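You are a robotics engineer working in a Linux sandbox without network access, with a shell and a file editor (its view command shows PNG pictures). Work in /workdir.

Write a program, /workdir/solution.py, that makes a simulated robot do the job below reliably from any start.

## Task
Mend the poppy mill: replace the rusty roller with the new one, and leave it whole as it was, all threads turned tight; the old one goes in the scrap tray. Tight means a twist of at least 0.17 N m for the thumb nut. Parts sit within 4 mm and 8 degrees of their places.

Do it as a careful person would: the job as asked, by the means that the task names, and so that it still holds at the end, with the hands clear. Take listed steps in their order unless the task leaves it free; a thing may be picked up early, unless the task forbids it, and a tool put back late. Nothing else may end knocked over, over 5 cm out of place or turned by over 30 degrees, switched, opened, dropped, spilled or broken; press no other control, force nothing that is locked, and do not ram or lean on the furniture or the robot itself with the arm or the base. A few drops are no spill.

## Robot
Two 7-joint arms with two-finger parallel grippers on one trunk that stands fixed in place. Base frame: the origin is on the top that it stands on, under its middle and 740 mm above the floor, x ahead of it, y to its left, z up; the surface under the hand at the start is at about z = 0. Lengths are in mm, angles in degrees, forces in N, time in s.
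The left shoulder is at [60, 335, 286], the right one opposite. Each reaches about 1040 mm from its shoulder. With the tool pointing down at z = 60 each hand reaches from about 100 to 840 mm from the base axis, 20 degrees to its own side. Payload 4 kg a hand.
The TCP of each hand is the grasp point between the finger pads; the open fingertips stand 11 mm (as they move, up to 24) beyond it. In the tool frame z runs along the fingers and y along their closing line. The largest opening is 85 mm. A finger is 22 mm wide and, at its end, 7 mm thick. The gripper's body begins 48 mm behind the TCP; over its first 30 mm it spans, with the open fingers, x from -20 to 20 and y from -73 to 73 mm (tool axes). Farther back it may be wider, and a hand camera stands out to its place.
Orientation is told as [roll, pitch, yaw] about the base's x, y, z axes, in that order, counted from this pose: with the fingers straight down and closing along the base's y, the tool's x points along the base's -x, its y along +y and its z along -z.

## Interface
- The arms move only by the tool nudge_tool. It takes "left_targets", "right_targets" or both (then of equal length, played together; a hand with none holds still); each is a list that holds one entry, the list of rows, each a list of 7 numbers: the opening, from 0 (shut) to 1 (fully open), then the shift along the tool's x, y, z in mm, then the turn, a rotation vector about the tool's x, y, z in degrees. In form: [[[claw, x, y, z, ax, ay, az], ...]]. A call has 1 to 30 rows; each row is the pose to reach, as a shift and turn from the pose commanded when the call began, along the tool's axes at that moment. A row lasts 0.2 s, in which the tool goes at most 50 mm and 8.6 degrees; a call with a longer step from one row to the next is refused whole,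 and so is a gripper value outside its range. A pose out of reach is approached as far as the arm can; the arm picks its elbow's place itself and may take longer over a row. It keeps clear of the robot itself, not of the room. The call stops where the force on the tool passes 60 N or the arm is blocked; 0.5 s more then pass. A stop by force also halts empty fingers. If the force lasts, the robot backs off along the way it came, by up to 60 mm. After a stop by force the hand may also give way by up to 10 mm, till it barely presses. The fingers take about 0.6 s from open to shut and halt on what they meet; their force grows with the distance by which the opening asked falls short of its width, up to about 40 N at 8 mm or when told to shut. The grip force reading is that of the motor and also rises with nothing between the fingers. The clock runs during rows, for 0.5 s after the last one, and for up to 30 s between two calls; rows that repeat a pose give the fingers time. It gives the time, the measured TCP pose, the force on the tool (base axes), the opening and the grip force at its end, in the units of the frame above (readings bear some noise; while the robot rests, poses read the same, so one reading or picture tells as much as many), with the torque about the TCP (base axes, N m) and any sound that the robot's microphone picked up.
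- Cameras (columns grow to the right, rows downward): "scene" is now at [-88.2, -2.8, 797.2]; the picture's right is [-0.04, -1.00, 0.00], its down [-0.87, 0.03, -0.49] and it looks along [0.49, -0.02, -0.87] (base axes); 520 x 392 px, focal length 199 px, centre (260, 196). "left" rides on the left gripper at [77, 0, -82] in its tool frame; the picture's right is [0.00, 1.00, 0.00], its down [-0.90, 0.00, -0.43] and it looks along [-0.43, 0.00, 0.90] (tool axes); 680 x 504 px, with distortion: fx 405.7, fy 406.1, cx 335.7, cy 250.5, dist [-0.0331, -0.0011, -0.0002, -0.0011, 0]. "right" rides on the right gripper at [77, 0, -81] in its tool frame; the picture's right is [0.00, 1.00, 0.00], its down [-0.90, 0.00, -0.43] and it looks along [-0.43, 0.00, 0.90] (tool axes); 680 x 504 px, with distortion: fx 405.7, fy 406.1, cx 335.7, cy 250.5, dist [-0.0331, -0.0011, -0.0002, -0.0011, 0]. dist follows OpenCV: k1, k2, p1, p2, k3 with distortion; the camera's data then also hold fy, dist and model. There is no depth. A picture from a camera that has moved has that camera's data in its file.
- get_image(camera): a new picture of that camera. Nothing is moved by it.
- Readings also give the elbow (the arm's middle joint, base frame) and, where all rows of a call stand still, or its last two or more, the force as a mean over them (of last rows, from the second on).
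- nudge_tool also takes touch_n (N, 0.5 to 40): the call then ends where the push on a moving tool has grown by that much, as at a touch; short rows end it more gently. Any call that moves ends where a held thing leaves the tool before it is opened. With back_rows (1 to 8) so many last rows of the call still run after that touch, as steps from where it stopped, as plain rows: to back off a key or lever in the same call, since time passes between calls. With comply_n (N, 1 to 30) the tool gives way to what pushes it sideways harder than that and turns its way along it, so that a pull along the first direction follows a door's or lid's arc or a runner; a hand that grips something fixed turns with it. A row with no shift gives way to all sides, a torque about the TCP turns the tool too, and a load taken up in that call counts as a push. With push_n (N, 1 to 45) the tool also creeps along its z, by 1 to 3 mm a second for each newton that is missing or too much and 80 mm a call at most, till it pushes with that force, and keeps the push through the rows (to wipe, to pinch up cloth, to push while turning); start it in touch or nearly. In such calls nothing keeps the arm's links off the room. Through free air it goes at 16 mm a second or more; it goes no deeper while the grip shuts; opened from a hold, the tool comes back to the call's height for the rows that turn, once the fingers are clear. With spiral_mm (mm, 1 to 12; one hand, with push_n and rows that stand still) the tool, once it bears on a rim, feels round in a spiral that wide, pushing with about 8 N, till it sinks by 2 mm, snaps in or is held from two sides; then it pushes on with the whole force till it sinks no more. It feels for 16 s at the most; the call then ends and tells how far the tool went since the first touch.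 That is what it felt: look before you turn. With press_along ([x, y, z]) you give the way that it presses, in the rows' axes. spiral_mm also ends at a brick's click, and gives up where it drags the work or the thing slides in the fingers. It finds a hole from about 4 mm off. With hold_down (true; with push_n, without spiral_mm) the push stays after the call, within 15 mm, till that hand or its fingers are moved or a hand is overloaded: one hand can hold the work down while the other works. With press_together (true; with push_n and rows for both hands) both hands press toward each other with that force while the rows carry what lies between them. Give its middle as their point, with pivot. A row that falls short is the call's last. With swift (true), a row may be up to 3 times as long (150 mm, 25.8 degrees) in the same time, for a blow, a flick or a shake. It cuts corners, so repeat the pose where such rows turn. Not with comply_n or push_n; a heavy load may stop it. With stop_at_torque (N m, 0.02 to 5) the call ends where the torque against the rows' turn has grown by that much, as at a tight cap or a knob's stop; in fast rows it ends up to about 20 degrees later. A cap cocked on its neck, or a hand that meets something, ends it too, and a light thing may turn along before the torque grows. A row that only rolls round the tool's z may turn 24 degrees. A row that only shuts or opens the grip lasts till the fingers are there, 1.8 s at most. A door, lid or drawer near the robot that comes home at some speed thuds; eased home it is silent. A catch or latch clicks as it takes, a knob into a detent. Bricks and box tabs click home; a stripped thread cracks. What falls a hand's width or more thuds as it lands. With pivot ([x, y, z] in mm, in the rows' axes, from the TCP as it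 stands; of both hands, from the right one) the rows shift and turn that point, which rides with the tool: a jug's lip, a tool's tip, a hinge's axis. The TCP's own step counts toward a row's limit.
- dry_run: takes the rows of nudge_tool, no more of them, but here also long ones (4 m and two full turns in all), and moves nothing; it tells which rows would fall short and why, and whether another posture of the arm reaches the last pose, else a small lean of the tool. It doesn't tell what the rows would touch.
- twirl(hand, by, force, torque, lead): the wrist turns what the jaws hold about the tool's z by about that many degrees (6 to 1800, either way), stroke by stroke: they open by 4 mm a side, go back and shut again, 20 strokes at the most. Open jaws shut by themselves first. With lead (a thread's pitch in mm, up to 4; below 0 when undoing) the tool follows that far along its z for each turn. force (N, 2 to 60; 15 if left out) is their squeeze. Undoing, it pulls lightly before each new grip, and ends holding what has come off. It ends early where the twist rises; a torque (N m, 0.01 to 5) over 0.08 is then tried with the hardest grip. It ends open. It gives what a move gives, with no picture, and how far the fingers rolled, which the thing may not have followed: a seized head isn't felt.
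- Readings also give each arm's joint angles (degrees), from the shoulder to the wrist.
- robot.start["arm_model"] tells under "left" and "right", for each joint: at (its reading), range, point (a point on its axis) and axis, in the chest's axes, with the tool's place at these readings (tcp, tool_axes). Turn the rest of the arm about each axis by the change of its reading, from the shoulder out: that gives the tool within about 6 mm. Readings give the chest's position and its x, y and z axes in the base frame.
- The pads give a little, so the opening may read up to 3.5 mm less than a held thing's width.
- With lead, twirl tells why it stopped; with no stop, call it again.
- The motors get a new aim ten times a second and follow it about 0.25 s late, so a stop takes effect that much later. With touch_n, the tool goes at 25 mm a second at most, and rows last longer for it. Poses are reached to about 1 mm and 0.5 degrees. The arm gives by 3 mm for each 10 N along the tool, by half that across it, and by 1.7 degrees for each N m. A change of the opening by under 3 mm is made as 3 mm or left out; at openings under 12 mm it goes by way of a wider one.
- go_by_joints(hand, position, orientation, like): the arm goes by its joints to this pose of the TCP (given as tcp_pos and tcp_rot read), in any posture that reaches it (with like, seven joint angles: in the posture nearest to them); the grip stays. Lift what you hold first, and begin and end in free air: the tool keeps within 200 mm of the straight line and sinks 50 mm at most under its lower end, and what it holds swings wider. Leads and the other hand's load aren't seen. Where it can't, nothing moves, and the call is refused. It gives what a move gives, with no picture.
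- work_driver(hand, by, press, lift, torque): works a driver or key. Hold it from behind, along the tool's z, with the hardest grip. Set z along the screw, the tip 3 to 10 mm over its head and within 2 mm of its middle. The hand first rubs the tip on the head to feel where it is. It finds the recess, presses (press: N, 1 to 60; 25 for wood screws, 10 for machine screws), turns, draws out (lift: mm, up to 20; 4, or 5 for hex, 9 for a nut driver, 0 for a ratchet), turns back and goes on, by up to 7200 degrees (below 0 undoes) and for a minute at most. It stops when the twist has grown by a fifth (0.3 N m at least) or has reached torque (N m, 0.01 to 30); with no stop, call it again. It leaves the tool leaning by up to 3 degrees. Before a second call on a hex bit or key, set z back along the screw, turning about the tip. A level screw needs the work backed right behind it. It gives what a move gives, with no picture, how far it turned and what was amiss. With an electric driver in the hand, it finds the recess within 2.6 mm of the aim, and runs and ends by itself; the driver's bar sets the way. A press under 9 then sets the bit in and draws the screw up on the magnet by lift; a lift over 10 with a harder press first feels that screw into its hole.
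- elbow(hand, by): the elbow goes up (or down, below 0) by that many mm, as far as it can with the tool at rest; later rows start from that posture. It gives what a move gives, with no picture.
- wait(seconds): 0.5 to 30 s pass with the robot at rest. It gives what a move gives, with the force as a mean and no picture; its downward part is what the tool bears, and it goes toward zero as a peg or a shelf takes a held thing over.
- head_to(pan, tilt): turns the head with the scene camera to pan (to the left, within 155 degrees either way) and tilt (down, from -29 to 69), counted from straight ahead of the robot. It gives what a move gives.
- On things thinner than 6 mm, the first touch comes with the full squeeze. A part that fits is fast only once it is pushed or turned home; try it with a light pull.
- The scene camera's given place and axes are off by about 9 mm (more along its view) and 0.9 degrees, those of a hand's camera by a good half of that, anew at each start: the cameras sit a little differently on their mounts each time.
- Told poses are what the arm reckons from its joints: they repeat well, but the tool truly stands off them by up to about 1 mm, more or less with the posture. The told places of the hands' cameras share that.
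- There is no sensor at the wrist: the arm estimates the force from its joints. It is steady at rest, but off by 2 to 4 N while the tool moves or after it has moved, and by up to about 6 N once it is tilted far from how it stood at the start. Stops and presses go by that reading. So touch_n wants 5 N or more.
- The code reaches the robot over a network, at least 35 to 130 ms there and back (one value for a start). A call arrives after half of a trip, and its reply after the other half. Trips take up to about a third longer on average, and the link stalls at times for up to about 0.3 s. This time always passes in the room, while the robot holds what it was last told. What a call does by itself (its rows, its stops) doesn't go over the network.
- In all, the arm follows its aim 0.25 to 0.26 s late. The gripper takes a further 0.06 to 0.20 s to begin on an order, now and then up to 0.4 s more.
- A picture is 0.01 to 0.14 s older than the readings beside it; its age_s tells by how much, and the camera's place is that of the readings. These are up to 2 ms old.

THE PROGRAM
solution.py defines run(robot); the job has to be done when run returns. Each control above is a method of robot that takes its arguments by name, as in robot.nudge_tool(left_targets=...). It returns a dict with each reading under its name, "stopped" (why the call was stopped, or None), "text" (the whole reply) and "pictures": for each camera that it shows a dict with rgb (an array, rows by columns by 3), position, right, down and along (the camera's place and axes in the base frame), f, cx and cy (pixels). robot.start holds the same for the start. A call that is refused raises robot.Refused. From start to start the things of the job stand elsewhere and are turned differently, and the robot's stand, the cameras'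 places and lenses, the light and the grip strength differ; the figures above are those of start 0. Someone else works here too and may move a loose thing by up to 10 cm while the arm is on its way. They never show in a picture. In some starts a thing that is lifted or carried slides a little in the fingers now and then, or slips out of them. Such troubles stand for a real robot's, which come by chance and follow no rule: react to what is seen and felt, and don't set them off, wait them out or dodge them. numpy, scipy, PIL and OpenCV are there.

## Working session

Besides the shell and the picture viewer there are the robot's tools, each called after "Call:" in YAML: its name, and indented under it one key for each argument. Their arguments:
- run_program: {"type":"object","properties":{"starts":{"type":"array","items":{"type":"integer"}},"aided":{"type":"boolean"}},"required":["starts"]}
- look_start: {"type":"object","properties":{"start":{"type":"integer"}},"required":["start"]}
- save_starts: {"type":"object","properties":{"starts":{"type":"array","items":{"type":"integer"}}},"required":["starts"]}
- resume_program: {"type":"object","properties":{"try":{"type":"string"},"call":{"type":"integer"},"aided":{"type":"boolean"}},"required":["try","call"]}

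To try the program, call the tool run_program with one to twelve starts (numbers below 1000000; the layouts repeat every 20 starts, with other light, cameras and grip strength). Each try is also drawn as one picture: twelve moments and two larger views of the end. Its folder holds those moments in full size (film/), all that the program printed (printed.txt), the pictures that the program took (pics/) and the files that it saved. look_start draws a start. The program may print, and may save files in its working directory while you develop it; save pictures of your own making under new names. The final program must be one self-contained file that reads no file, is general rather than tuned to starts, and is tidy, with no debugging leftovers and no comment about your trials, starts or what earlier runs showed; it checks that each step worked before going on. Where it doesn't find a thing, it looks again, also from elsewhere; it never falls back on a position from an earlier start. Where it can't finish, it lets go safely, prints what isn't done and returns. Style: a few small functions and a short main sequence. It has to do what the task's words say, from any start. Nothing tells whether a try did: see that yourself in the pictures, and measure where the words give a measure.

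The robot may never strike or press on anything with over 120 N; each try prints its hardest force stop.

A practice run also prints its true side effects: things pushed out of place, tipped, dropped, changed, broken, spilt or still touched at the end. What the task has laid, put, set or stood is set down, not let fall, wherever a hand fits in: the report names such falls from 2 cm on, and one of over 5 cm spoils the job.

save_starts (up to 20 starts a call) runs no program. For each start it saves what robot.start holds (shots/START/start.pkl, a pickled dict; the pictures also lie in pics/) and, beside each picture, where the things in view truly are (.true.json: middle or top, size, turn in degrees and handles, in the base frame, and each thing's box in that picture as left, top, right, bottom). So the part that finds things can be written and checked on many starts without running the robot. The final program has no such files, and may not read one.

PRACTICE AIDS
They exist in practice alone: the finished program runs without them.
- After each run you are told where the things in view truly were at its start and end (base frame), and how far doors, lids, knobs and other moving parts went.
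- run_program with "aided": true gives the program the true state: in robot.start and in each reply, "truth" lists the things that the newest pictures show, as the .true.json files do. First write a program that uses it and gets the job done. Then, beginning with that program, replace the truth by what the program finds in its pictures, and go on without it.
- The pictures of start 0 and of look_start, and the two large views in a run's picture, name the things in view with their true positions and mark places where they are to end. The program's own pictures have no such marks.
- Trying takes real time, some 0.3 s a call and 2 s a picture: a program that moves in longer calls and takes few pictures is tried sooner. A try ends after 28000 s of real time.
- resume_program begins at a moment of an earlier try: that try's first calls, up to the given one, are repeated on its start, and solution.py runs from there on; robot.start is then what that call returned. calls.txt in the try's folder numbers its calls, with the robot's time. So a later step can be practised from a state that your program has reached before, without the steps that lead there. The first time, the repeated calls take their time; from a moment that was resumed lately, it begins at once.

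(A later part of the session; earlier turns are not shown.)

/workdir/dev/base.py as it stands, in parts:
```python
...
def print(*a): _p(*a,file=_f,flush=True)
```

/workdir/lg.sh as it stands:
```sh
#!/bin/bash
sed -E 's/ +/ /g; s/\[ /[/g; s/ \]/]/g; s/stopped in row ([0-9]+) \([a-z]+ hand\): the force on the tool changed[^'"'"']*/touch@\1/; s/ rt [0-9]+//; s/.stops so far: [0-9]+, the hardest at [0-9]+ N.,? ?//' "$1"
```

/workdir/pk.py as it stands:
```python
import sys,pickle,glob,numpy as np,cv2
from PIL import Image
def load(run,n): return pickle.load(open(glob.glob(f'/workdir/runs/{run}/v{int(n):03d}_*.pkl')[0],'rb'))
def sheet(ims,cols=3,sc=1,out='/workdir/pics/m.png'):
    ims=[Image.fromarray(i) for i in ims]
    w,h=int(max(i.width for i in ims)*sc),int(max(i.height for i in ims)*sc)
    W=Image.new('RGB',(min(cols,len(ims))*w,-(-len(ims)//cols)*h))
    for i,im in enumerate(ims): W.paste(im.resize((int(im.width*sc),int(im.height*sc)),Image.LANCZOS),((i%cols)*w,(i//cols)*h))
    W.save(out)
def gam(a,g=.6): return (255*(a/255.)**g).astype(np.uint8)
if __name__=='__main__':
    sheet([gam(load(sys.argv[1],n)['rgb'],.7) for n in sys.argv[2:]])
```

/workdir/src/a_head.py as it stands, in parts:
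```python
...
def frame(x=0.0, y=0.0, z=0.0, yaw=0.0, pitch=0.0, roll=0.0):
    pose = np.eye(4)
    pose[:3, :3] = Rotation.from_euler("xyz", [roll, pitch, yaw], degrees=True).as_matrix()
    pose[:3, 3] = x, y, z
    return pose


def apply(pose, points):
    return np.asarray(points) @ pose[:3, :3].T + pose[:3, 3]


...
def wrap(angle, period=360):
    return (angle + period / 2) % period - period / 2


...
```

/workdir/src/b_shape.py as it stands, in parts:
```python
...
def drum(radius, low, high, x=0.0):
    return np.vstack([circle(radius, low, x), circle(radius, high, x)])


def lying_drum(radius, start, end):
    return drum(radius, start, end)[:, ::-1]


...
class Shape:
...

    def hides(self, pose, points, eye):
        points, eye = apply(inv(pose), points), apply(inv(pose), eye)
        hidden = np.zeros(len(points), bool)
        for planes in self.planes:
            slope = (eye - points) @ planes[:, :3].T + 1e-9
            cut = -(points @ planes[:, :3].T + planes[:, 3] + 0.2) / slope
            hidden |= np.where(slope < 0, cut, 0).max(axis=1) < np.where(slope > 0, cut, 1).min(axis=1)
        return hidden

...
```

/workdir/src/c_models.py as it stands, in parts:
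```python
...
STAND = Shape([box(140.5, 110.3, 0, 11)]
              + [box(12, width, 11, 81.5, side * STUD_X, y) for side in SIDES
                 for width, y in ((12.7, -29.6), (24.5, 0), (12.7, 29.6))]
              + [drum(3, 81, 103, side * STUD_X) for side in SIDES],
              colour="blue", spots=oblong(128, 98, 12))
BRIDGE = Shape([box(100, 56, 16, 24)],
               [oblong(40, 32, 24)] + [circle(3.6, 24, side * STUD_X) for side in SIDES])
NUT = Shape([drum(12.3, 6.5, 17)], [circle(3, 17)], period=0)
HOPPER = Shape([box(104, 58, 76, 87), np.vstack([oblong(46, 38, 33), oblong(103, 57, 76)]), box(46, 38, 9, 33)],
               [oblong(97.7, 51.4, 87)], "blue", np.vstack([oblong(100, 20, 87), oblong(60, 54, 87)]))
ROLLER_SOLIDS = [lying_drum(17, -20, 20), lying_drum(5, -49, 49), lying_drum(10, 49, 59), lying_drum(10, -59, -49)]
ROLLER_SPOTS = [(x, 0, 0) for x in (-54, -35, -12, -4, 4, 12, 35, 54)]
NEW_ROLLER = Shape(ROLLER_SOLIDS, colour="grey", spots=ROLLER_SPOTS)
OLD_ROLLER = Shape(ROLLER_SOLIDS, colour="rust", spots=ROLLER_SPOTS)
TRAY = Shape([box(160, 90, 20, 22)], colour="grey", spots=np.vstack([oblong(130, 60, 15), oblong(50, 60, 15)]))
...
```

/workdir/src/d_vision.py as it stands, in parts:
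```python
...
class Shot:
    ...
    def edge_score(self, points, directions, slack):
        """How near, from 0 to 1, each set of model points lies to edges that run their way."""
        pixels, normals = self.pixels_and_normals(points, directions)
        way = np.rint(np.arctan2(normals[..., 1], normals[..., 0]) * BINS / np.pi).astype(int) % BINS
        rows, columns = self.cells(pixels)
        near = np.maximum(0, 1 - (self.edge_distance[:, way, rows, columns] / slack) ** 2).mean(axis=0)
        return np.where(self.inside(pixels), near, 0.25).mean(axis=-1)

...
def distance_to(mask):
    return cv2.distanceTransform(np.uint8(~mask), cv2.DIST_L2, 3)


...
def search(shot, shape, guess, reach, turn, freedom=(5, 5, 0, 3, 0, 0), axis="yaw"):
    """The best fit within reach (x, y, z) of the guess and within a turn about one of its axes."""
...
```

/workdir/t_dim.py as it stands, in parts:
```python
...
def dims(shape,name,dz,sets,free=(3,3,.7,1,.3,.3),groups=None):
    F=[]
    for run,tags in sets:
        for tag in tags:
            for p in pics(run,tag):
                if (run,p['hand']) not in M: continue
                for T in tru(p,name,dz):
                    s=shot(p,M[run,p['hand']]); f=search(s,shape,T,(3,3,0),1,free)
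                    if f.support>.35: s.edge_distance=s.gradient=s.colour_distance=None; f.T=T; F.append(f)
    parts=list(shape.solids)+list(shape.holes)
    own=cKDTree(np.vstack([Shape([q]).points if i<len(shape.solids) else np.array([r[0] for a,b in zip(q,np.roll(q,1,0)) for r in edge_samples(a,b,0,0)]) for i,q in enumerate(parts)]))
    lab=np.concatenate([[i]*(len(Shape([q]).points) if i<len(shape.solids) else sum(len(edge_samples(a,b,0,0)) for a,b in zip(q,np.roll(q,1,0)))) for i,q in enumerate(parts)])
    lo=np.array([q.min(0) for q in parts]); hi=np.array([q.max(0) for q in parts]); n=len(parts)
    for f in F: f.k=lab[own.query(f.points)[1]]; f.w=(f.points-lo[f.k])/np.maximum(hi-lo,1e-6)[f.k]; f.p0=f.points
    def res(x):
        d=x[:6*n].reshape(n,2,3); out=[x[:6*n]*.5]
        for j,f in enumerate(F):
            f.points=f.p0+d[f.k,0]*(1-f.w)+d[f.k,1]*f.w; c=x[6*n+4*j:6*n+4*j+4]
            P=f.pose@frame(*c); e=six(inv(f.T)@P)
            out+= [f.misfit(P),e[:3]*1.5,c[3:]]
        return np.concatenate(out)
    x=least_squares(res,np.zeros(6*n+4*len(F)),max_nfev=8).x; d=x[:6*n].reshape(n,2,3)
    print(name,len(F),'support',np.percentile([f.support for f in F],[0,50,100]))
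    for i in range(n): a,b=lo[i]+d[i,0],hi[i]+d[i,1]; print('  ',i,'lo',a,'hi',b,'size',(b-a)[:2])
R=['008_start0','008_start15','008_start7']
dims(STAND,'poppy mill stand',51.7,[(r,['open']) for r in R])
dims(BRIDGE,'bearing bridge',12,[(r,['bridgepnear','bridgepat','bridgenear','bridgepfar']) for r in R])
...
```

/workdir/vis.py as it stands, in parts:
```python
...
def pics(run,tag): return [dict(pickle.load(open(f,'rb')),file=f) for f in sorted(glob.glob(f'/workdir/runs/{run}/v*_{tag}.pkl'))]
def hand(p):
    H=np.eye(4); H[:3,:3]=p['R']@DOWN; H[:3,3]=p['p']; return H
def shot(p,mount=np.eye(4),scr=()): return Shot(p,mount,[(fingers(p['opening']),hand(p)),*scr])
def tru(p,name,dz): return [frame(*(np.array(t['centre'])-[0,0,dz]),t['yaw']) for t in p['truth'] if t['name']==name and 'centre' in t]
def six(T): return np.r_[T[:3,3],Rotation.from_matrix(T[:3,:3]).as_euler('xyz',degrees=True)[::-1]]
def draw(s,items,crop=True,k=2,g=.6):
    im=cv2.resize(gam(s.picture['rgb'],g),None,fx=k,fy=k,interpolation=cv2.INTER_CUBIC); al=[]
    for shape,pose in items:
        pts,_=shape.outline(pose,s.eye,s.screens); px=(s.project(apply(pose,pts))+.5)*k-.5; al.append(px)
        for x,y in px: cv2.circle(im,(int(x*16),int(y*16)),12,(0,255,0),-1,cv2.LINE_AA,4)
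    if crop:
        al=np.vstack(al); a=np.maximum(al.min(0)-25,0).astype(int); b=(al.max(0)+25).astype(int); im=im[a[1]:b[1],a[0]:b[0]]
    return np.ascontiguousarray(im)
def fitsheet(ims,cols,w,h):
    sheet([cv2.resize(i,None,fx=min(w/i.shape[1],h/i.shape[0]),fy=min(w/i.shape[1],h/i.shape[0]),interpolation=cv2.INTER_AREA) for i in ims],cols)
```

```bash
cd /workdir; grep -v "^go" runs/009_start117/log.txt | cut -c1-220 | head -40; grep -l MOVED runs/009*/log.txt; for r in runs/009*; do echo $r; grep "^ST" $r/log.txt | sed -E 's/ST ([a-z ]+) (grip|[0-9]) [0-9.]+ z [0-9.]+ o [0-9.]+ //' | sed 's/-0\.0/0/g; s/\.0//g' | uniq -c | tr -s ' ' | tr '\n' ' ' | cut -c1-420; echo; done
```

```text
ST roller grip 31.7 z 62.4 o 40.0 [([-1.0, 1.0, 31.0], 0, 0)] 
ST roller 0 32.7 z 76.8 o 40.0 [([-0.0, 0.0, 32.0], 0, 0)] 
ST roller 1 33.7 z 106.8 o 40.0 [([-1.0, 1.0, 32.0], 0, 0)] 
ST roller 2 34.7 z 122.3 o 40.0 [([-1.0, 1.0, 31.0], 0, 0)] 
ST roller 3 35.6 z 106.9 o 40.0 [([-1.0, 1.0, 32.0], 0, 0)] 
ST roller 4 36.6 z 67.1 o 40.0 [([-1.0, 1.0, 31.0], 0, 0)] 
ST roller grip 44.4 z 62.2 o 40.0 [([0.0, 1.0, 31.0], 1, 16)] 
ST roller 0 45.4 z 76.8 o 40.0 [([-0.0, 1.0, 31.0], 0, 15)] 
ST roller 1 46.3 z 107.2 o 40.0 [([-0.0, 1.0, 31.0], 1, 16)] 
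ST roller 2 47.3 z 122.1 o 40.0 [([0.0, 1.0, 31.0], 1, 16)] 
ST roller 3 48.3 z 106.4 o 40.0 [([-0.0, 0.0, 31.0], 0, 16)] 
ST roller 4 49.3 z 67.8 o 40.0 [([0.0, 1.0, 31.0], 0, 16)] 
ST roller grip 57.5 z 62.7 o 40.0 [([1.0, 1.0, 32.0], 0, 2)] 
ST roller 0 58.6 z 76.4 o 40.0 [([-0.0, -0.0, 31.0], 0, 2)] 
ST roller 1 59.7 z 107.3 o 8.3 [([1.0, 14.0, 76.0], 1, 1)] stopped in row 2 (left hand): the held thing left the tool; the commanded pose is now the measured one
LOST l t 59.7 rt 110 [420.9 153.2 107.3] [0.0, 0.1, -168.1] o 8.3 g 2.4 F [-0.6  0.2 -2.1] T [-0.26 -0.09  0.17] J [ 28  28   3 112  -2  40 -36] ['stopped in row 2 (left hand): the held thing left the tool; the commanded
   TRUE roller [([425.0, 140.0, 31.0], -77.0, 1, [14.0, 48.0])]
ST poppy hopper grip 88.9 z 180.3 o 57.7 [([0.0, 0.0, 39.0], 0, 0)] 
ST poppy hopper 0 90.2 z 196.0 o 57.7 [([0.0, -0.0, 40.0], 0, 1)] 
ST poppy hopper 1 91.2 z 225.2 o 57.7 [([0.0, -0.0, 40.0], 0, 0)] 
ST poppy hopper 2 93.0 z 239.6 o 57.7 [([0.0, 1.0, 40.0], 0, 0)] 
ST poppy hopper 3 93.9 z 225.5 o 57.7 [([0.0, -0.0, 41.0], 0, 0)] 
ST poppy hopper 4 95.3 z 102.5 o 57.7 [([0.0, 0.0, 41.0], 0, 0)] 
ST poppy hopper grip 103.2 z 97.5 o 57.7 [([-1.0, 0.0, 40.0], 0, 0)] 
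ST poppy hopper 0 104.2 z 112.8 o 57.7 [([-1.0, 1.0, 40.0], 0, 1)] 
ST poppy hopper 1 105.3 z 142.3 o 57.7 [([-1.0, 1.0, 40.0], 0, 0)] 
ST poppy hopper 2 106.3 z 157.2 o 57.7 [([-1.0, 0.0, 40.0], 0, 0)] 
ST poppy hopper 3 107.3 z 142.4 o 57.7 [([-1.0, 1.0, 40.0], 0, 0)] 
ST poppy hopper 4 108.3 z 102.0 o 57.7 [([-1.0, 0.0, 40.0], 0, 0)] 
ST poppy hopper grip 116.5 z 97.5 o 58.0 [([-0.0, -0.0, 39.0], 0, 0)] 
ST poppy hopper 0 117.5 z 112.5 o 58.0 [([-0.0, 1.0, 40.0], 0, 0)] 
ST poppy hopper 1 118.5 z 142.3 o 58.0 [([-0.0, -0.0, 39.0], 0, 1)] 
ST poppy hopper 2 119.5 z 157.7 o 58.0 [([-1.0, -0.0, 40.0], 0, 1)] 
ST poppy hopper 3 120.4 z 141.7 o 58.0 [([-1.0, -0.0, 40.0], 0, 0)] 
ST poppy hopper 4 121.4 z 102.7 o 58.0 [([-1.0, 0.0, 40.0], 0, 1)] 
runs/009_start103
 1 [([0, 0, 32], 0, 0)]   1 [([0, -1, 32], 0, 1)]   1 [([0, 0, 32], 0, 0)]   1 [([-1, 0, 32], 0, 1)]   1 [([-1, 0, 31], 0, 1)]   1 [([0, -1, 32], 0, 0)]   1 [([0, -1, 31], 0, 16)]   2 [([1, 0, 31], 0, 16)]   1 [([0, 0, 31], 0, 16)]   1 [([1, 0, 31], 0, 16)]   1 [([0, 0, 31], 0, 16)]   1 [([-1, -1, 31], 0, 1)]   2 [([-1, 0, 31], 0, 2)]   1 [([-2, 0, 31], 0, 2)]   1 [([-1, 0, 31], 0, 2)]   1 [([-2, 0, 31], 0, 2)]   1 [

runs/009_start104
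 1 [([0, 0, 31], 0, 0)]   1 [([0, 0, 31], 0, 1)]   1 [([0, 0, 31], 0, 0)]   1 [([0, 0, 31], 0, 1)]   1 [([0, 0, 32], 0, 1)]   1 [([0, 0, 31], 0, 0)]   4 [([0, 0, 31], 0, 16)]   1 [([0, 0, 30], 0, 16)]   1 [([0, 0, 31], 0, 16)]   1 [([1, 0, 31], 0, 2)]   1 [([1, -1, 31], 0, 2)]   2 [([1, 0, 31], 0, 2)]   1 [([1, 1, 31], 0, 2)]   1 [([1, 0, 31], 0, 2)]   1 [([1, 1, 40], 0, 0)]   2 [([0, 0, 39], 0, 0)]   3 [([0, 0, 40],

runs/009_start105
 1 [([1, 0, 31], 0, 0)]   1 [([0, 0, 30], 0, 0)]   1 [([0, 0, 31], 0, 0)]   1 [([1, 0, 31], 0, 0)]   1 [([1, 1, 31], 0, 0)]   1 [([1, 0, 31], 0, 0)]   5 [([1, 0, 31], 0, 17)]   1 [([2, 0, 30], 0, 17)]   1 [([0, 0, 31], 0, 2)]   1 [([0, 0, 32], 0, 2)]   1 [([0, 0, 31], 0, 2)]   1 [([0, 0, 32], 0, 2)]   2 [([0, 0, 31], 0, 2)]   3 [([0, 0, 40], 0, 0)]   1 [([0, 0, 41], 0, 0)]   1 [([0, 0, 39], 0, 0)]   2 [([0, 0, 40], 0

runs/009_start106
 1 [([0, 0, 31], 0, 0)]   1 [([0, 1, 31], 0, 0)]   1 [([-1, 1, 31], 0, 0)]   1 [([-1, 0, 31], 0, 0)]   2 [([0, 0, 31], 0, 0)]   1 [([-1, 0, 31], 0, 16)]   1 [([0, 0, 32], 0, 16)]   1 [([0, 0, 31], 0, 16)]   1 [([0, 0, 31], 0, 17)]   1 [([-1, 0, 32], 0, 16)]   1 [([-1, 0, 31], 0, 16)]   1 [([1, 0, 31], 0, 2)]   1 [([0, 0, 31], 0, 2)]   2 [([1, 0, 31], 0, 2)]   2 [([1, 1, 31], 0, 2)]   2 [([1, 0, 40], 0, 0)]   1 [([1, 

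runs/009_start108
 1 [([0, 0, 32], 0, 0)]   1 [([0, 0, 31], 0, 0)]   1 [([-1, 0, 31], 0, 0)]   1 [([0, 0, 32], 0, 0)]   1 [([0, 0, 31], 0, 0)]   1 [([-1, 0, 32], 0, 0)]   2 [([0, 0, 31], 0, 16)]   1 [([0, -1, 31], 0, 16)]   1 [([0, 1, 32], 0, 16)]   1 [([0, 0, 31], 0, 16)]   1 [([1, 0, 31], 0, 16)]   1 [([0, 0, 31], 0, 2)]   2 [([-1, 0, 31], 0, 2)]   1 [([-1, 0, 30], 0, 2)]   2 [([-1, 0, 31], 0, 2)]   1 [([0, 0, 40], 0, 0)]   1 [([0, 

runs/009_start109
 4 [([0, 0, 31], 0, 0)]   1 [([0, 0, 30], 0, 0)]   1 [([0, 0, 31], 0, 0)]   1 [([-1, 0, 32], 0, 16)]   1 [([-1, 0, 31], 0, 16)]   1 [([-1, 0, 32], 0, 16)]   1 [([-1, 0, 31], 0, 16)]   2 [([-1, 0, 32], 0, 16)]   1 [([0, 0, 31], 0, 1)]   1 [([1, 0, 32], 0, 2)]   1 [([0, 0, 31], 0, 1)]   1 [([1, 0, 31], 0, 2)]   1 [([0, 0, 31], 0, 1)]   1 [([0, -1, 31], 0, 2)]   1 [([-1, -1, 40], 0, 0)]   1 [([-1, -1, 41], 0, 0)]   1 [(

runs/009_start110
 1 [([1, 0, 31], 0, 0)]   3 [([0, 0, 31], 0, 0)]   1 [([1, 0, 31], 0, 0)]   1 [([0, 0, 31], 0, 0)]   1 [([0, 0, 31], 0, 16)]   3 [([0, 0, 32], 0, 16)]   1 [([1, 0, 31], 0, 16)]   1 [([0, 0, 31], 0, 16)]   1 [([2, -1, 31], 0, 2)]   2 [([1, 0, 31], 0, 2)]   1 [([0, 0, 31], 0, 1)]   1 [([1, 0, 31], 0, 2)]   1 [([1, 0, 32], 0, 2)]   1 [([0, 2, 40], 0, 0)]   1 [([0, 1, 40], 0, 0)]   1 [([-1, 1, 40], 0, 0)]   1 [([-1, 0, 4

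runs/009_start111
 1 [([0, -1, 31], 0, 0)]   1 [([0, 0, 31], 0, 1)]   2 [([0, 0, 31], 0, 0)]   1 [([1, 0, 31], 0, 0)]   1 [([0, 0, 31], 0, 0)]   1 [([-1, 0, 31], 0, 16)]   1 [([0, 0, 31], 0, 16)]   1 [([-1, -1, 32], 0, 16)]   1 [([0, 0, 32], 0, 16)]   1 [([-1, 0, 32], 0, 16)]   1 [([-1, -1, 32], 0, 16)]   1 [([0, -1, 32], 0, 2)]   1 [([0, 0, 31], 0, 2)]   2 [([0, 0, 32], 0, 2)]   1 [([0, 0, 31], 0, 2)]   1 [([0, -1, 31], 0, 2)]   1 [(

runs/009_start112
 1 [([0, 0, 30], 0, 0)]   1 [([1, 0, 31], 0, 0)]   1 [([1, 0, 30], 1, 1)]   2 [([1, 0, 31], 1, 0)]   1 [([0, 0, 30], 1, 0)]   1 [([-1, 0, 32], 0, 17)]   1 [([-1, 1, 32], 0, 17)]   1 [([0, 0, 32], 0, 17)]   1 [([-1, 0, 32], 0, 17)]   1 [([0, 1, 32], 0, 17)]   1 [([0, 0, 31], 0, 17)]   1 [([1, 0, 31], 0, 2)]   5 [([0, 0, 31], 0, 2)]   1 [([0, -1, 40], 0, 0)]   7 [([0, 0, 40], 0, 0)]   1 [([-1, 0, 40], 0, 0)]   1 [([0, 

runs/009_start113
 1 [([0, 0, 31], 0, 0)]   1 [([0, 0, 32], 0, 1)]   1 [([1, 0, 31], 0, 1)]   1 [([0, 0, 31], 0, 0)]   1 [([0, 0, 31], 0, 1)]   1 [([0, 0, 31], 0, 0)]   2 [([0, 0, 31], 0, 16)]   1 [([0, 1, 31], 0, 16)]   3 [([0, 0, 31], 0, 16)]   2 [([0, 0, 31], 0, 2)]   1 [([-1, 0, 31], 0, 2)]   1 [([0, 1, 31], 0, 2)]   1 [([0, 0, 31], 0, 2)]   1 [([0, 0, 32], 0, 2)]   1 [([1, 0, 39], 0, 0)]   1 [([0, -1, 40], 0, 1)]   1 [([0, 0, 40]

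runs/009_start116
 3 [([1, 0, 31], 0, 0)]   1 [([1, 0, 31], 1, 0)]   1 [([0, 0, 31], 1, 0)]   1 [([1, 0, 31], 1, 0)]   1 [([0, 0, 32], 0, 16)]   1 [([0, 1, 32], 0, 16)]   2 [([0, 0, 32], 0, 16)]   1 [([-1, 0, 32], 0, 16)]   1 [([0, 0, 33], 0, 16)]   1 [([0, 0, 31], 0, 2)]   1 [([-1, 0, 31], 0, 2)]   1 [([-1, 0, 32], 0, 2)]   2 [([0, 0, 31], 0, 2)]   1 [([0, 0, 31], 0, 3)]   1 [([-1, 0, 40], 0, 0)]   1 [([-2, 0, 41], 0, 0)]   2 [([-1, 

runs/009_start117
 1 [([-1, 1, 31], 0, 0)]   1 [([0, 0, 32], 0, 0)]   1 [([-1, 1, 32], 0, 0)]   1 [([-1, 1, 31], 0, 0)]   1 [([-1, 1, 32], 0, 0)]   1 [([-1, 1, 31], 0, 0)]   1 [([0, 1, 31], 1, 16)]   1 [([0, 1, 31], 0, 15)]   2 [([0, 1, 31], 1, 16)]   1 [([0, 0, 31], 0, 16)]   1 [([0, 1, 31], 0, 16)]   1 [([1, 1, 32], 0, 2)]   1 [([0, 0, 31], 0, 2)]   1 [([1, 14, 76], 1, 1)] stopped in row 2 (left hand): the held thing left the tool; 
```

```bash
cd /workdir; ./lg.sh runs/008_start0/log.txt | grep -v TRUE | cut -c1-250 | sed -n '1,14p;36,66p'; cat runs/008_start0/printed.txt | head
```

```text
variant 0
touch hopper r t 22.5 [404.1 -351.7 97.8] [-0.1, 0.2, -89.9] o 57.5 g 40.0 F [0. -0.9 1.3] T [0.12 0.16 0.02] J [-1 24 4 123 -3 34 97] ['touch@7']
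 r t 33.5 [291. -7.9 133.1] [-0.1, 0.0, 114.8] o 36.5 g 0.2 F [0.3 -1.1 0.8] T [0.21 0.19 0.1] J [68 25 18 112 -11 45 -109] 
nutgrip r t 34.5 [291. -7.9 133.1] [-0.1, 0.0, 114.8] o 24.0 g 40.1 F [0.4 -0.9 0.7] T [0.2 0.19 0.11] J [68 25 18 112 -11 45 -109] 
undo r t 39.2 [292.1 -8.1 134.2] [0.0, -0.1, 12.8] o 24.0 g 40.0 F [2.1 0.2 -7.9] T [-0.02 -0.02 -0.01] J [8 57 -84 109 60 75 81] 
undo r t 48.4 [292.5 -8.6 135.2] [0.0, 0.1, 12.8] o 24.8 g 39.9 F [2.7 1.4 -8.1] T [-0.09 0.13 0.01] J [8 56 -83 109 59 74 82] 
undo r t 57.8 [292.5 -8.8 135.7] [0.0, 0.0, 12.9] o 24.5 g 40.1 F [2. 1.2 -8.6] T [-0.1 0.06 -0.05] J [8 54 -81 109 58 72 84] 
undo r t 67.3 [292.8 -8.9 136.6] [0.0, -0.1, 12.8] o 24.8 g 40.0 F [3.4 -1.7 -8.4] T [0.2 0.06 -0.04] J [9 52 -79 109 55 70 85] 
undo r t 76.8 [292.7 -9. 137.4] [0.1, -0.1, 12.7] o 24.5 g 39.4 F [0. -3.8 -5.1] T [-0.12 -0.1 0.1] J [8 65 -93 109 65 85 76] 
undo r t 86.2 [292.6 -8.7 138.1] [0.1, -0.2, 12.6] o 24.8 g 39.9 F [1.6 -3.3 -5.4] T [-0.02 0.08 -0.16] J [8 64 -92 109 64 83 77] 
undo r t 95.5 [292.9 -8.8 138.7] [0.0, -0.1, 12.6] o 24.5 g 39.9 F [1.8 -0.8 -8.8] T [0.15 -0.14 -0.04] J [8 62 -91 109 64 82 78] 
undo r t 104.6 [293.3 -9.1 139.7] [0.1, -0.2, 12.9] o 24.8 g 39.9 F [0.3 -3.8 -6.5] T [0.1 0.17 -0.08] J [8 61 -89 109 62 80 79] 
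undo r t 113.8 [292.7 -8.1 143.2] [0.1, 0.0, 12.9] o 24.5 g 39.6 F [0.2 -2.6 -1.3] T [-0.1 -0.05 -0.05] J [8 59 -88 108 61 79 80] 
off r t 115.6 [291.4 -8.1 167.6] [0.0, 0.2, 12.8] o 24.5 g 39.9 F [-0.4 -1.1 -0.4] T [0.23 0.14 0.05] J [7 57 -90 106 58 81 82] 
grip l t 288.1 [370.5 234.7 61.6] [0.4, 0.1, 169.0] o 40.0 g 40.1 F [-1.5 -0.4 0.2] T [0.02 -0.03 0.22] J [21 28 6 128 -8 24 2] []
err [1.33765746 -1.27143912 0.]
seated l t 294.5 [289.3 37.1 126.2] [0.1, 0.5, 159.4] o 40.0 g 40.0 F [3. -0.7 -4.5] T [-0.06 -0.01 0.23] J [52 23 0 116 0 40 -32] ['touch@7']
grip bridgep r t 306.3 [405.3 -232.7 46.5] [-0.2, 0.4, -90.0] o 56.0 g 39.8 F [-0.3 -0.7 0.9] T [0.04 0.12 -0.07] J [-6 37 -30 122 35 30 40] []
bridge down r t 315.5 [306.7 30.5 113.8] [-0.1, 0.2, -111.2] o 56.0 g 39.6 F [-1. -1.1 0.5] T [0.18 0. 0.06] J [33 35 -33 104 25 48 -9] ['touch@16']
grip nutp r t 326.4 [345.7 -388. 41.8] [0.1, 0.0, -90.0] o 24.5 g 39.8 F [-0.6 -0.7 0.9] T [0.03 0.05 -0.19] J [-24 30 -16 134 28 18 74] []
nut down r t 333.6 [292. -8.1 144.7] [0.2, 0.0, 4.9] o 24.5 g 40.6 F [-0.9 -1. 1.2] T [0.14 0.05 -0.09] J [18 35 -54 109 34 54 98] ['touch@6']
spiral r t 341.5 [293. -8.9 139.4] [0.4, 0.2, 4.8] o 24.5 g 39.9 F [-0.9 0. 1.3] T [0.03 0.01 0.05] J [18 35 -53 109 35 53 97] ['the right tool went since the first touch: [1.4, -0.9, -5.3]', 'stopped in row 3 (right hand): it sank and bears again, o
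grip r t 342.3 [293. -8.9 139.4] [0.4, 0.2, 4.8] o 24.5 g 39.8 F [-0.9 -0.3 1.2] T [0.04 0.02 0.05] J [18 35 -53 109 35 53 97] []
do up r t 346.4 [291.8 -8. 138.6] [-0.3, -0.8, 106.7] o 24.0 g 39.9 F [-4.4 -1.7 -1.2] T [0.17 0.02 -0.01] J [104 53 88 113 -57 75 -69] []
grip r t 351.9 [293.4 -8.8 138.7] [0.4, 0.0, 5.0] o 24.8 g 39.4 F [-0.7 -1. 1.] T [0.09 -0.09 0.23] J [8 63 -91 109 64 82 70] []
do up r t 355.6 [291.9 -8.1 137.5] [-0.1, -0.7, 106.5] o 24.8 g 40.1 F [-5.9 -1. 0.9] T [-0.01 0.11 -0.05] J [104 53 88 113 -57 76 -69] []
grip r t 361.3 [293.3 -9.1 137.3] [0.5, 0.0, 4.9] o 24.8 g 11.2 F [-0.8 0. 1.5] T [-0.15 0.13 0.04] J [8 63 -91 109 64 82 70] []
do up r t 365.0 [291.5 -9.3 135.] [0.1, -0.5, 106.7] o 24.0 g 9.4 F [-1.9 -4.8 0.5] T [0.13 0.28 -0.03] J [104 54 88 113 -57 76 -69] []
grip r t 372.1 [292.3 -8.8 136.3] [0.5, 0.3, 5.2] o 24.8 g 11.7 F [-2.2 -0.2 0.7] T [-0.02 0.23 -0.04] J [8 63 -91 109 64 82 70] []
do up r t 375.8 [291.5 -9.5 134.2] [0.1, -0.8, 106.7] o 24.8 g 10.8 F [-5.8 -3.3 1.1] T [-0.02 0.12 -0.16] J [103 54 88 113 -57 75 -69] []
grip r t 381.4 [293. -8.7 135.7] [0.5, 0.3, 4.9] o 24.5 g 11.0 F [-0.2 -1.1 0.5] T [0.1 0.1 -0.18] J [8 63 -91 109 64 82 70] []
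do up r t 386.7 [291.9 -9.4 133.9] [0.1, -0.7, 106.6] o 24.0 g 9.5 F [-5.2 -4.6 1.4] T [0.13 0.25 -0.02] J [103 54 88 113 -57 75 -69] []
grip r t 392.3 [293.2 -8.9 135.3] [0.6, 0.3, 5.3] o 24.8 g 11.9 F [-0.9 -1.4 1.2] T [0.08 0.1 -0.06] J [7 63 -91 109 64 81 70] []
do up r t 396.0 [291.5 -9. 132.7] [0.0, -0.5, 106.6] o 24.8 g 10.4 F [-4.7 -5.7 0.3] T [0.01 0.01 -0.07] J [104 54 88 113 -57 75 -69] []
grip r t 401.6 [292.9 -8.9 134.] [0.4, 0.4, 5.1] o 24.5 g 11.1 F [-1.4 -0.4 0.8] T [-0.04 0.25 0.] J [8 63 -91 109 64 82 70] []
do up r t 405.3 [291.9 -9.4 132.4] [0.1, -0.7, 106.6] o 24.0 g 10.4 F [-5.5 -6.3 0.3] T [-0.09 0.17 -0.12] J [103 54 88 113 -57 75 -69] []
twirl r t 443.2 [291.7 -9.1 131.1] [-0.4, -0.1, -169.6] o 37.2 g 0.1 F [0. -0.3 -0.4] T [-0.01 0.1 -0.08] J [34 28 -26 110 16 45 -60] ['fingers rolled: 385.0', 'strokes: 4', 'stopped: the twist at the wrist rose to the torque asked for']
grip nutp r t 452.2 [298.3 -387. 41.2] [0.1, 0.0, -90.0] o 24.8 g 39.8 F [-0.7 -0.5 0.2] T [0.07 0.16 -0.07] J [-57 46 -63 142 75 42 22] []
nut down r t 460.3 [321. 68.2 142.8] [-0.1, -0.1, 7.0] o 24.0 g 39.8 F [-0.9 -0.9 -0.1] T [0.03 0.06 -0.13] J [18 57 -76 93 57 77 83] ['touch@8']
grip r t 461.1 [321. 68.2 142.7] [-0.1, -0.1, 7.0] o 24.0 g 39.9 F [-0.9 -0.8 -0.2] T [0.02 0.05 -0.13] J [18 57 -76 93 57 77 83] []
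do up r t 465.2 [320.6 68.6 141.8] [0.0, 0.0, 109.1] o 24.0 g 39.7 F [-1.7 -1. 0.8] T [-0.06 0.13 0.07] J [97 51 74 96 -51 74 -83] []
grip r t 470.7 [321.4 67.9 142.9] [0.1, 0.0, 7.3] o 24.8 g 39.7 F [-0.3 -2.8 1.3] T [0.09 0.1 -0.05] J [19 54 -72 93 54 74 86] []
do up r t 474.8 [319.8 68.6 141.8] [0.0, -0.1, 109.3] o 24.8 g 40.3 F [-4.2 -3.4 3.1] T [0.05 0.07 -0.01] J [98 54 79 96 -55 77 -80] []
grip r t 480.7 [321.6 67.9 140.3] [0.0, 0.1, 7.1] o 24.5 g 11.6 F [-1.4 -3. 1.6] T [0.02 0.02 0.05] J [19 56 -74 93 55 75 85] []
do up r t 484.8 [320.1 68.5 139.3] [0.0, -0.1, 108.7] o 24.0 g 10.1 F [-3.2 -5.3 1.2] T [0.08 0.14 0.01] J [98 52 75 97 -53 74 -83] []
```

```bash
cd /workdir; python3 - <<'E'
s=open('src/b_shape.py').read()
s=s.replace("return drum(radius, start, end)[:, ::-1]","return drum(radius, start, end)[:, (0, 2, 1)]")
s=s.replace('''    def hides(self, pose, points, eye):''','''    def distance(self, pose, points):
        """Roughly how far each point lies outside the shape."""
        points = apply(inv(pose), points)
        return np.min([(points @ planes[:, :3].T + planes[:, 3]).max(axis=1) for planes in self.planes], axis=0)

    def hides(self, pose, points, eye):''')
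open('src/b_shape.py','w').write(s)
s=open('src/c_models.py').read()
s=s.replace("[(x, 0, 0) for x in","[(0, y, 0) for y in")
open('src/c_models.py','w').write(s)
s=open('src/d_vision.py').read()
s=s.replace("return cv2.distanceTransform(np.uint8(~mask), cv2.DIST_L2, 3)","return np.float16(np.minimum(cv2.distanceTransform(np.uint8(~mask), cv2.DIST_L2, 3), 100))")
s=s.replace("(self.edge_distance[:, way, rows, columns] / slack)","(np.float32(self.edge_distance[:, way, rows, columns]) / slack)")
open('src/d_vision.py','w').write(s)
E
cat >> vis.py <<'E'
KINDS={'poppy mill stand':(STAND,51.7,0),'bearing bridge':(BRIDGE,12,0),'thumb nut':(NUT,8.6,0),'poppy hopper':(HOPPER,43.7,0),'roller':(NEW_ROLLER,0,90),'rusty roller':(OLD_ROLLER,0,90),'scrap tray':(TRAY,11,0)}
def world(p):
    return [(n,sh,T@frame(yaw=a)) for n,(sh,dz,a) in KINDS.items() for T in tru(p,n,dz)]
E
cat > t_loc.py <<'E'
from vis import *
import sys
M=pickle.load(open('mounts.pkl','rb')); rng=np.random.default_rng(0)
def test(name,tags,runs,reach,turn,false=True):
  for tag in tags:
    out=[]
    for run in runs:
        for p in pics(run,tag)[:4]:
            if (run,p['hand']) not in M: continue
            W=world(p); c=[w for w in W if w[0]==name]
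            if not c: continue
            w=min(c,key=lambda w:gap(w[2],hand(p))); _,shape,T=w
            s=shot(p,M[run,p['hand']],[(b,c) for a,b,c in W if c is not T]); t0=time.time()
            G=frame(*rng.uniform(-.6,.6,2)*reach)@T@frame(yaw=rng.uniform(-.6,.6)*turn)
            f=search(s,shape,G,(reach,reach,0),turn,(5,5,.5,3,0,0)); e=six(inv(hand(p))@f.pose)-six(inv(hand(p))@T); dt=time.time()-t0
            fs=0
            if false:
                for d in ((0,150),(0,-150),(120,0)):
                    g=search(s,shape,frame(*hand(p)[:3,:3]@[*d,0])@G,(60,60,0),90,(5,5,.5,3,0,0))
                    if gap(g.pose,T)>8: fs=max(fs,g.support)
            out.append('%.2f/%.2f(%.1f %.1f %.0f)'%(f.support,fs,e[0],e[1],wrap(e[3],shape.period or 1e-3)))
    print(name,tag,'%.1fs'%dt,' '.join(out),flush=True)
R8=['008_start0','008_start15','008_start7']; R7=['007_start1','007_start2','007_start14','007_start18']; R9=[os.path.basename(d) for d in sorted(glob.glob('runs/009*'))]
if __name__=='__main__':
  if sys.argv[1]=='a':
    test('thumb nut',['nuts','nutat','nutpnear','nutpat','nutheld'],R8,10,0)
    test('thumb nut',['nuts'],R7,10,0)
    test('thumb nut',['nutpfar'],R8,120,0)
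    test('bearing bridge',['bridgefar','bridgenear','bridgeat','bridgeheld','bridgepnear','bridgepat','bridgeon'],R8,10,8)
    test('bearing bridge',['bridgepfar'],R8,120,90)
    test('rusty roller',['open','rustyat','rustyheld','tray'],R8,10,8)
  else:
    test('poppy mill stand',['open','empty','rollerheld','bridgeheld','nutheld','hopperheld'],R8,10,8,False)
    test('roller',['rollerfar'],R9,150,90)
    test('roller',['roller','rollerheld'],R7,10,8)
    test('poppy hopper',['hopper','hopperheld','hopperpark'],R7,10,8)
    test('scrap tray',['tray'],R9,50,8)
E
(python3 t_loc.py a >/tmp/a.txt 2>&1 & python3 t_loc.py b >/tmp/b.txt 2>&1; wait); cat /tmp/a.txt /tmp/b.txt
```

```text
thumb nut nuts 0.2s 0.84/0.22(1.2 -0.3 -0) 0.70/0.12(0.3 0.4 0) 0.81/0.47(0.9 -0.5 0) 0.85/0.15(0.7 0.3 -0) 0.89/0.35(0.7 0.5 -0) 0.77/0.31(0.3 0.1 0) 0.82/0.34(0.8 0.6 0) 0.69/0.41(-0.3 -0.2 0) 0.93/0.32(-0.5 -0.4 -0) 0.73/0.55(1.0 -0.4 -0) 0.90/0.27(-0.4 -0.1 -0) 0.76/0.34(0.9 -0.3 0)
thumb nut nutat 0.2s 0.76/0.00(0.1 0.4 -0) 0.71/0.00(0.8 0.5 0) 0.76/0.31(1.1 -0.6 -0) 0.82/0.54(0.6 0.1 -0) 0.66/0.00(0.5 -0.2 -0) 0.76/0.21(0.0 0.4 0) 0.71/0.00(0.2 -1.1 0) 0.69/0.22(-0.2 0.9 -0) 0.77/0.24(0.8 -0.4 0) 0.68/0.00(0.9 -0.5 -0)
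thumb nut nutpnear 0.1s 0.98/0.11(-0.9 -1.2 0) 0.92/0.38(-0.1 -0.5 -0) 0.95/0.00(0.3 -1.1 -0) 0.90/0.35(0.1 -0.3 -0) 0.92/0.01(-0.1 -0.2 0) 0.94/0.02(-0.2 0.4 0)
thumb nut nutpat 0.2s 0.83/0.00(-0.4 -1.2 0) 0.86/0.00(0.1 -0.8 0) 0.86/0.00(0.7 -1.3 -0) 0.76/0.00(0.4 -0.5 0) 0.66/0.00(0.8 0.6 0) 0.75/0.00(-0.4 0.5 -0)
thumb nut nutheld 0.2s 0.63/0.48(0.6 -0.9 -0) 0.69/0.56(1.3 -0.3 -0) 0.65/0.46(0.5 -0.4 0) 0.67/0.46(0.9 -1.0 0) 0.61/0.46(0.1 -1.0 0) 0.61/0.42(0.9 -1.5 -0) 0.65/0.41(0.7 -1.1 0) 0.64/0.37(0.8 -0.9 0) 0.53/0.06(-0.1 0.7 -0) 0.54/0.00(0.9 0.9 -0) 0.54/0.00(0.9 0.8 -0) 0.56/0.00(0.3 0.6 0)
thumb nut nuts 0.2s 0.87/0.55(1.2 -0.9 0) 0.80/0.78(0.1 -0.5 0) 0.71/0.96(-0.2 -0.6 -0) 0.90/0.65(-0.1 -1.5 0)
thumb nut nutpfar 0.2s 0.93/0.16(-1.8 -0.9 0) 0.90/0.43(-0.8 -0.2 0) 0.91/0.91(-1.6 -48.2 -0) 0.87/0.28(-0.2 -0.3 0) 0.90/0.00(-0.0 0.0 0) 0.92/0.75(-0.4 -0.2 -0)
bearing bridge bridgefar 0.2s 0.78/0.70(0.8 -0.7 -1) 0.70/0.50(0.5 0.3 -0) 0.87/0.44(-0.7 0.7 -0)
bearing bridge bridgenear 0.2s 0.74/0.28(0.9 -0.7 -1) 0.70/0.43(0.2 0.2 -0) 0.78/0.15(-1.0 0.6 -0)
bearing bridge bridgeat 0.3s 0.85/0.48(1.4 -1.0 -1) 0.86/0.41(1.0 0.4 -0) 0.82/0.02(-0.4 0.7 -0)
bearing bridge bridgeheld 0.2s 0.84/0.42(1.4 -0.2 -1) 0.82/0.48(0.9 -1.2 -1) 0.82/0.48(0.8 -0.8 -0) 0.80/0.46(0.8 -1.1 -1) 0.85/0.40(0.7 0.4 -0) 0.81/0.38(1.1 0.6 -0) 0.77/0.40(1.8 0.4 -1) 0.80/0.44(1.1 0.2 -1) 0.83/0.25(-0.2 -0.2 -0) 0.78/0.25(-0.5 -0.3 -0) 0.79/0.36(-0.1 0.3 -0) 0.70/0.24(-0.1 0.7 -0)
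bearing bridge bridgepnear 0.2s 0.87/0.64(0.3 -1.5 -0) 0.84/0.41(0.9 -0.3 -1) 0.89/0.36(-0.0 1.2 -0)
bearing bridge bridgepat 0.3s 0.79/0.69(0.8 -1.4 -0) 0.75/0.48(0.9 -0.4 -1) 0.78/0.34(-0.1 1.0 -0)
bearing bridge bridgeon 0.3s 0.79/0.70(0.8 -0.1 -1) 0.77/0.41(0.5 0.2 -1) 0.85/0.47(-0.7 -0.1 -0)
bearing bridge bridgepfar 1.0s 0.94/0.58(-0.3 -1.0 -0) 0.97/0.51(1.0 0.2 -1) 0.97/0.46(0.3 1.0 -0)
rusty roller open 0.2s 0.58/0.14(0.6 -0.9 -1) 0.61/0.18(1.1 0.7 -1) 0.71/0.12(1.8 0.4 -1) 0.56/0.13(0.8 -0.1 -1) 0.67/0.09(0.3 0.8 -1) 0.68/0.22(0.8 0.5 -1) 0.56/0.17(-0.5 -0.1 -1) 0.73/0.13(-0.1 -0.8 -0) 0.69/0.10(0.2 -0.6 -0)
rusty roller rustyat 0.2s 0.56/0.15(2.0 0.5 -1) 0.51/0.14(1.1 0.6 -0) 0.60/0.13(0.7 -0.8 -0)
rusty roller rustyheld 0.2s 0.78/0.17(1.0 -0.2 -0) 0.66/0.18(1.4 1.2 -1) 0.76/0.40(0.2 -0.4 -0)
rusty roller tray 0.2s 0.87/0.19(1.5 -0.2 -1) 0.82/0.20(0.4 2.0 -0) 0.82/0.14(-1.1 0.6 -0)
poppy mill stand open 0.5s 0.74/0.00(1.1 -0.5 -1) 0.47/0.00(0.7 1.4 -1) 0.47/0.00(0.7 0.9 -1) 0.65/0.00(0.9 0.8 -0) 0.52/0.00(-0.3 0.9 -1) 0.50/0.00(-0.4 0.4 -1) 0.72/0.00(-0.6 0.6 -0) 0.51/0.00(-0.7 -1.0 -0) 0.52/0.00(-0.8 -0.9 -0)
poppy mill stand empty 0.5s 
poppy mill stand rollerheld 0.5s 
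poppy mill stand bridgeheld 0.4s 0.59/0.00(1.3 -0.9 -1) 0.41/0.00(1.3 -0.8 -1) 0.44/0.00(1.1 -1.1 -1) 0.40/0.00(1.4 -0.9 -1) 0.42/0.00(4.3 0.5 -1) 0.44/0.00(1.0 0.5 -0) 0.41/0.00(1.3 0.8 -0) 0.40/0.00(1.1 0.4 -0) 0.54/0.00(-0.5 0.7 -0) 0.44/0.00(-0.5 0.6 -1) 0.42/0.00(-0.7 0.6 -1) 0.42/0.00(-0.5 0.5 -0)
poppy mill stand nutheld 0.3s 0.70/0.00(1.3 -0.2 -0) 0.70/0.00(0.5 -0.2 -1) 0.70/0.00(0.4 -0.5 -1) 0.71/0.00(0.5 -0.5 -1) 0.59/0.00(0.5 -0.8 -1) 0.58/0.00(0.8 -1.0 -0) 0.59/0.00(0.7 -1.0 -0) 0.59/0.00(0.7 -1.3 -0) 0.70/0.00(0.6 0.9 -0) 0.70/0.00(1.0 0.1 -0) 0.70/0.00(0.8 0.0 -0) 0.69/0.00(0.9 -0.2 -0)
poppy mill stand hopperheld 0.2s 0.43/0.00(0.8 -0.5 -0) 0.72/0.00(1.2 -1.0 -0) 0.42/0.00(0.6 0.0 -1) 0.68/0.00(0.8 0.5 -1) 0.43/0.00(-0.0 -0.4 -0) 0.00/0.00(0.5 3.1 4)
roller rollerfar 0.7s 0.46/0.21(0.9 -1.3 4) 0.53/0.16(-0.8 -0.2 -0) 0.67/0.21(0.4 -0.4 0) 0.62/0.30(-2.0 -0.3 -0) 0.67/0.17(1.6 0.2 0) 0.65/0.11(-0.3 0.1 -0) 0.64/0.50(-0.5 0.7 1) 0.66/0.21(0.1 0.2 1) 0.71/0.23(-3.7 -2.2 -0) 0.60/0.22(-0.6 0.3 -1) 0.56/0.12(1.4 0.1 0) 0.66/0.17(0.3 -0.4 0)
roller roller 0.3s 0.67/0.20(1.2 -0.3 0) 0.63/0.15(1.7 -0.1 0) 0.63/0.15(1.8 -0.1 0) 0.67/0.28(0.1 -1.1 -1) 0.72/0.19(0.8 -1.1 -1) 0.73/0.22(0.9 -1.0 -1) 0.77/0.16(1.0 -0.8 0) 0.75/0.19(1.4 -0.2 0) 0.73/0.29(1.5 -0.2 0) 0.72/0.23(0.3 0.0 1) 0.81/0.25(1.3 0.0 1) 0.73/0.28(1.8 -0.2 0)
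roller rollerheld 0.2s 0.67/0.20(1.9 -0.4 0) 0.82/0.20(1.3 0.2 -0) 0.82/0.28(1.4 0.3 1) 0.82/0.61(1.3 0.6 1) 0.76/0.23(0.8 -0.3 -1) 0.80/0.87(0.4 -0.3 -0) 0.82/0.24(0.4 -0.6 -0) 0.81/0.27(0.3 -1.2 -0) 0.68/0.35(1.8 -0.6 0) 0.82/0.27(2.2 -0.2 0) 0.82/0.65(1.2 -0.6 1) 0.84/0.67(1.7 -0.1 1) 0.75/0.29(1.6 0.8 -0) 0.84/0.53(1.4 0.7 0) 0.85/0.73(1.1 -0.8 0) 0.83/0.38(0.9 -0.7 0)
poppy hopper hopper 0.3s 0.94/0.28(0.2 -0.3 0) 0.93/0.15(0.4 -0.2 -0) 0.93/0.26(-0.1 -0.9 0) 0.90/0.24(-0.5 -1.0 0)
poppy hopper hopperheld 0.3s 0.89/0.32(0.5 -0.2 0) 0.84/0.33(1.3 -1.1 -1) 0.88/0.30(0.5 0.2 -0) 0.84/0.24(0.4 -0.5 -0) 0.80/0.26(0.5 0.0 0) 0.77/0.26(0.6 -0.8 0) 0.86/0.24(-0.5 -0.5 -0) 0.84/0.34(-0.7 -1.0 -1)
poppy hopper hopperpark 0.2s 0.95/0.19(0.5 -0.6 0) 0.90/0.18(-0.8 -0.5 -0) 0.91/0.24(-0.6 -1.5 0) 0.91/0.19(-1.0 -0.8 -1)
scrap tray tray 0.4s 0.92/0.61(1.0 0.1 -0) 0.91/0.57(0.6 2.1 0) 0.90/0.48(0.0 1.2 0) 0.90/0.39(-1.0 0.4 0) 0.91/0.51(0.3 0.4 -1) 0.91/0.51(-1.4 0.7 -0) 0.91/0.26(2.2 -0.2 0) 0.92/0.48(-1.3 1.2 0) 0.91/0.60(0.5 0.2 0) 0.92/0.54(-0.6 0.8 -0) 0.92/0.49(0.1 1.2 0) 0.91/0.68(0.9 -0.1 0)
```

```bash
cd /workdir; python3 - <<'E'
s=open('t_dim.py').read()
s=s.replace("                    s=shot(p,M[run,p['hand']]);","                    T=T@frame(yaw=90*('roller' in name)); s=shot(p,M[run,p['hand']],[(b,c) for a,b,c in world(p) if a!=name]);")
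s=s[:s.index("dims(STAND")]+'''import sys
if sys.argv[1]=='a':
  dims(STAND,'poppy mill stand',51.7,[(r,['open']) for r in R])
  dims(NUT,'thumb nut',8.7,[(r,['nutpnear','nutpat','nutpark']) for r in R[:2]])
else:
  dims(BRIDGE,'bearing bridge',12,[(r,['bridgepnear','bridgepat','bridgenear','bridgepfar']) for r in R])
  dims(NEW_ROLLER,'roller',0,[(r,['roller','rollerheld']) for r in ('007_start1','007_start2')])
'''
open('t_dim.py','w').write(s)
E
(python3 t_dim.py a >/tmp/a.txt 2>&1 & python3 t_dim.py b >/tmp/b.txt 2>&1; wait); cat /tmp/a.txt /tmp/b.txt
cat > t_show.py <<'E'
from vis import *
M=pickle.load(open('mounts.pkl','rb')); ims=[]
for run,tag,k,name in (('007_start1','rollerheld',0,'roller'),('007_start2','roller',2,'roller'),('008_start0','rustyat',0,'rusty roller'),('008_start0','nutheld',9,'thumb nut'),('008_start15','bridgeheld',0,'poppy mill stand'),('008_start0','open',2,'poppy mill stand')):
    p=pics(run,tag)[k]; W=world(p); _,shape,T=min([w for w in W if w[0]==name],key=lambda w:gap(w[2],hand(p)))
    s=shot(p,M[run,p['hand']],[(b,c) for a,b,c in W if c is not T]); f=search(s,shape,T,(4,4,2),2,(2,2,1,1,0,.3)); print(name,f.support,six(inv(hand(p))@f.pose),six(inv(hand(p))@T)); ims.append(draw(s,[(shape,f.pose)],k=3))
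fitsheet(ims,3,640,460)
E
python3 t_show.py
```

```text
poppy mill stand 9 support [0.48 0.53 0.74]
   0 lo [-69.89 -54.86   2.74] hi [70.57 55.06 10.18] size [140.46 109.91]
   1 lo [ 35.6  -35.64  11.15] hi [ 47.28 -23.15  81.05] size [11.68 12.49]
   2 lo [ 35.55 -12.28  12.61] hi [47.73 12.48 80.83] size [12.18 24.76]
   3 lo [35.62 23.39 12.36] hi [47.67 35.76 81.47] size [12.05 12.36]
   4 lo [-46.48 -35.93  11.12] hi [-34.94 -23.53  80.48] size [11.54 12.4 ]
   5 lo [-46.57 -12.27  10.52] hi [-34.64  12.43  81.27] size [11.93 24.69]
   6 lo [-46.8   23.29  11.8 ] hi [-34.91  35.72  81.39] size [11.89 12.42]
   7 lo [38.26 -3.1  81.  ] hi [ 44.88   2.83 101.86] size [6.61 5.93]
   8 lo [-43.7   -3.21  81.02] hi [-37.73   3.09 102.44] size [5.97 6.3 ]
thumb nut 18 support [0.79 0.95 0.97]
   0 lo [-12.38 -12.8    6.84] hi [12.29 12.04 16.57] size [24.68 24.83]
   1 lo [-3.06 -3.31 17.86] hi [ 2.95  2.59 17.  ] size [6.  5.9]
bearing bridge 12 support [0.71 0.83 0.97]
   0 lo [-49.7  -27.83  15.11] hi [49.61 27.76 25.45] size [99.32 55.59]
   1 lo [-20.19 -15.97  25.95] hi [19.08 15.75 24.  ] size [39.27 31.72]
   2 lo [37.02 -3.62 25.48] hi [43.9  3.5 24. ] size [6.88 7.11]
   3 lo [-44.72  -3.65  26.  ] hi [-37.36   3.57  24.  ] size [7.37 7.22]
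roller 14 support [0.62 0.76 0.86]
   0 lo [-17.13 -19.77 -16.23] hi [16.27 19.18 18.64] size [33.39 38.95]
   1 lo [ -5.15 -48.3   -3.97] hi [ 4.22 47.68  6.23] size [ 9.37 95.99]
   2 lo [-10.04  48.29  -8.96] hi [ 9.37 57.79 11.11] size [19.41  9.5 ]
   3 lo [-10.22 -58.51  -8.91] hi [  9.17 -49.12  11.04] size [19.39  9.38]
roller 0.665656684815947 [  1.11   0.43 -31.11 179.99  -0.1    0.58] [  -0.77    0.55  -30.8  -179.7    -0.1    -0.  ]
roller 0.7341666385726326 [  1.11  -0.73 -60.37  -0.74  -0.1    0.16] [  0.12   0.3  -59.1   -0.1   -0.1    0.1 ]
rusty roller 0.542272865189768 [   1.49    1.31  -34.45 -179.84    0.1    -0.65] [  -0.6     0.9   -33.69 -179.      0.11   -0.5 ]
thumb nut 0.7180920060957946 [  1.71  -0.71 -28.95  34.8   -0.06   0.03] [  0.75  -0.26 -27.5   34.8   -0.06   0.08]
poppy mill stand 0.4101396267164593 [  0.77   0.6  -99.44  -0.53  -0.2    0.02] [ -0.25   0.24 -99.6   -0.1   -0.2    0.  ]
poppy mill stand 0.5168035032816969 [ -16.98    0.29 -135.19   90.2    -0.1    -0.49] [ -18.13   -0.55 -135.     91.1    -0.1    -0.  ]
```

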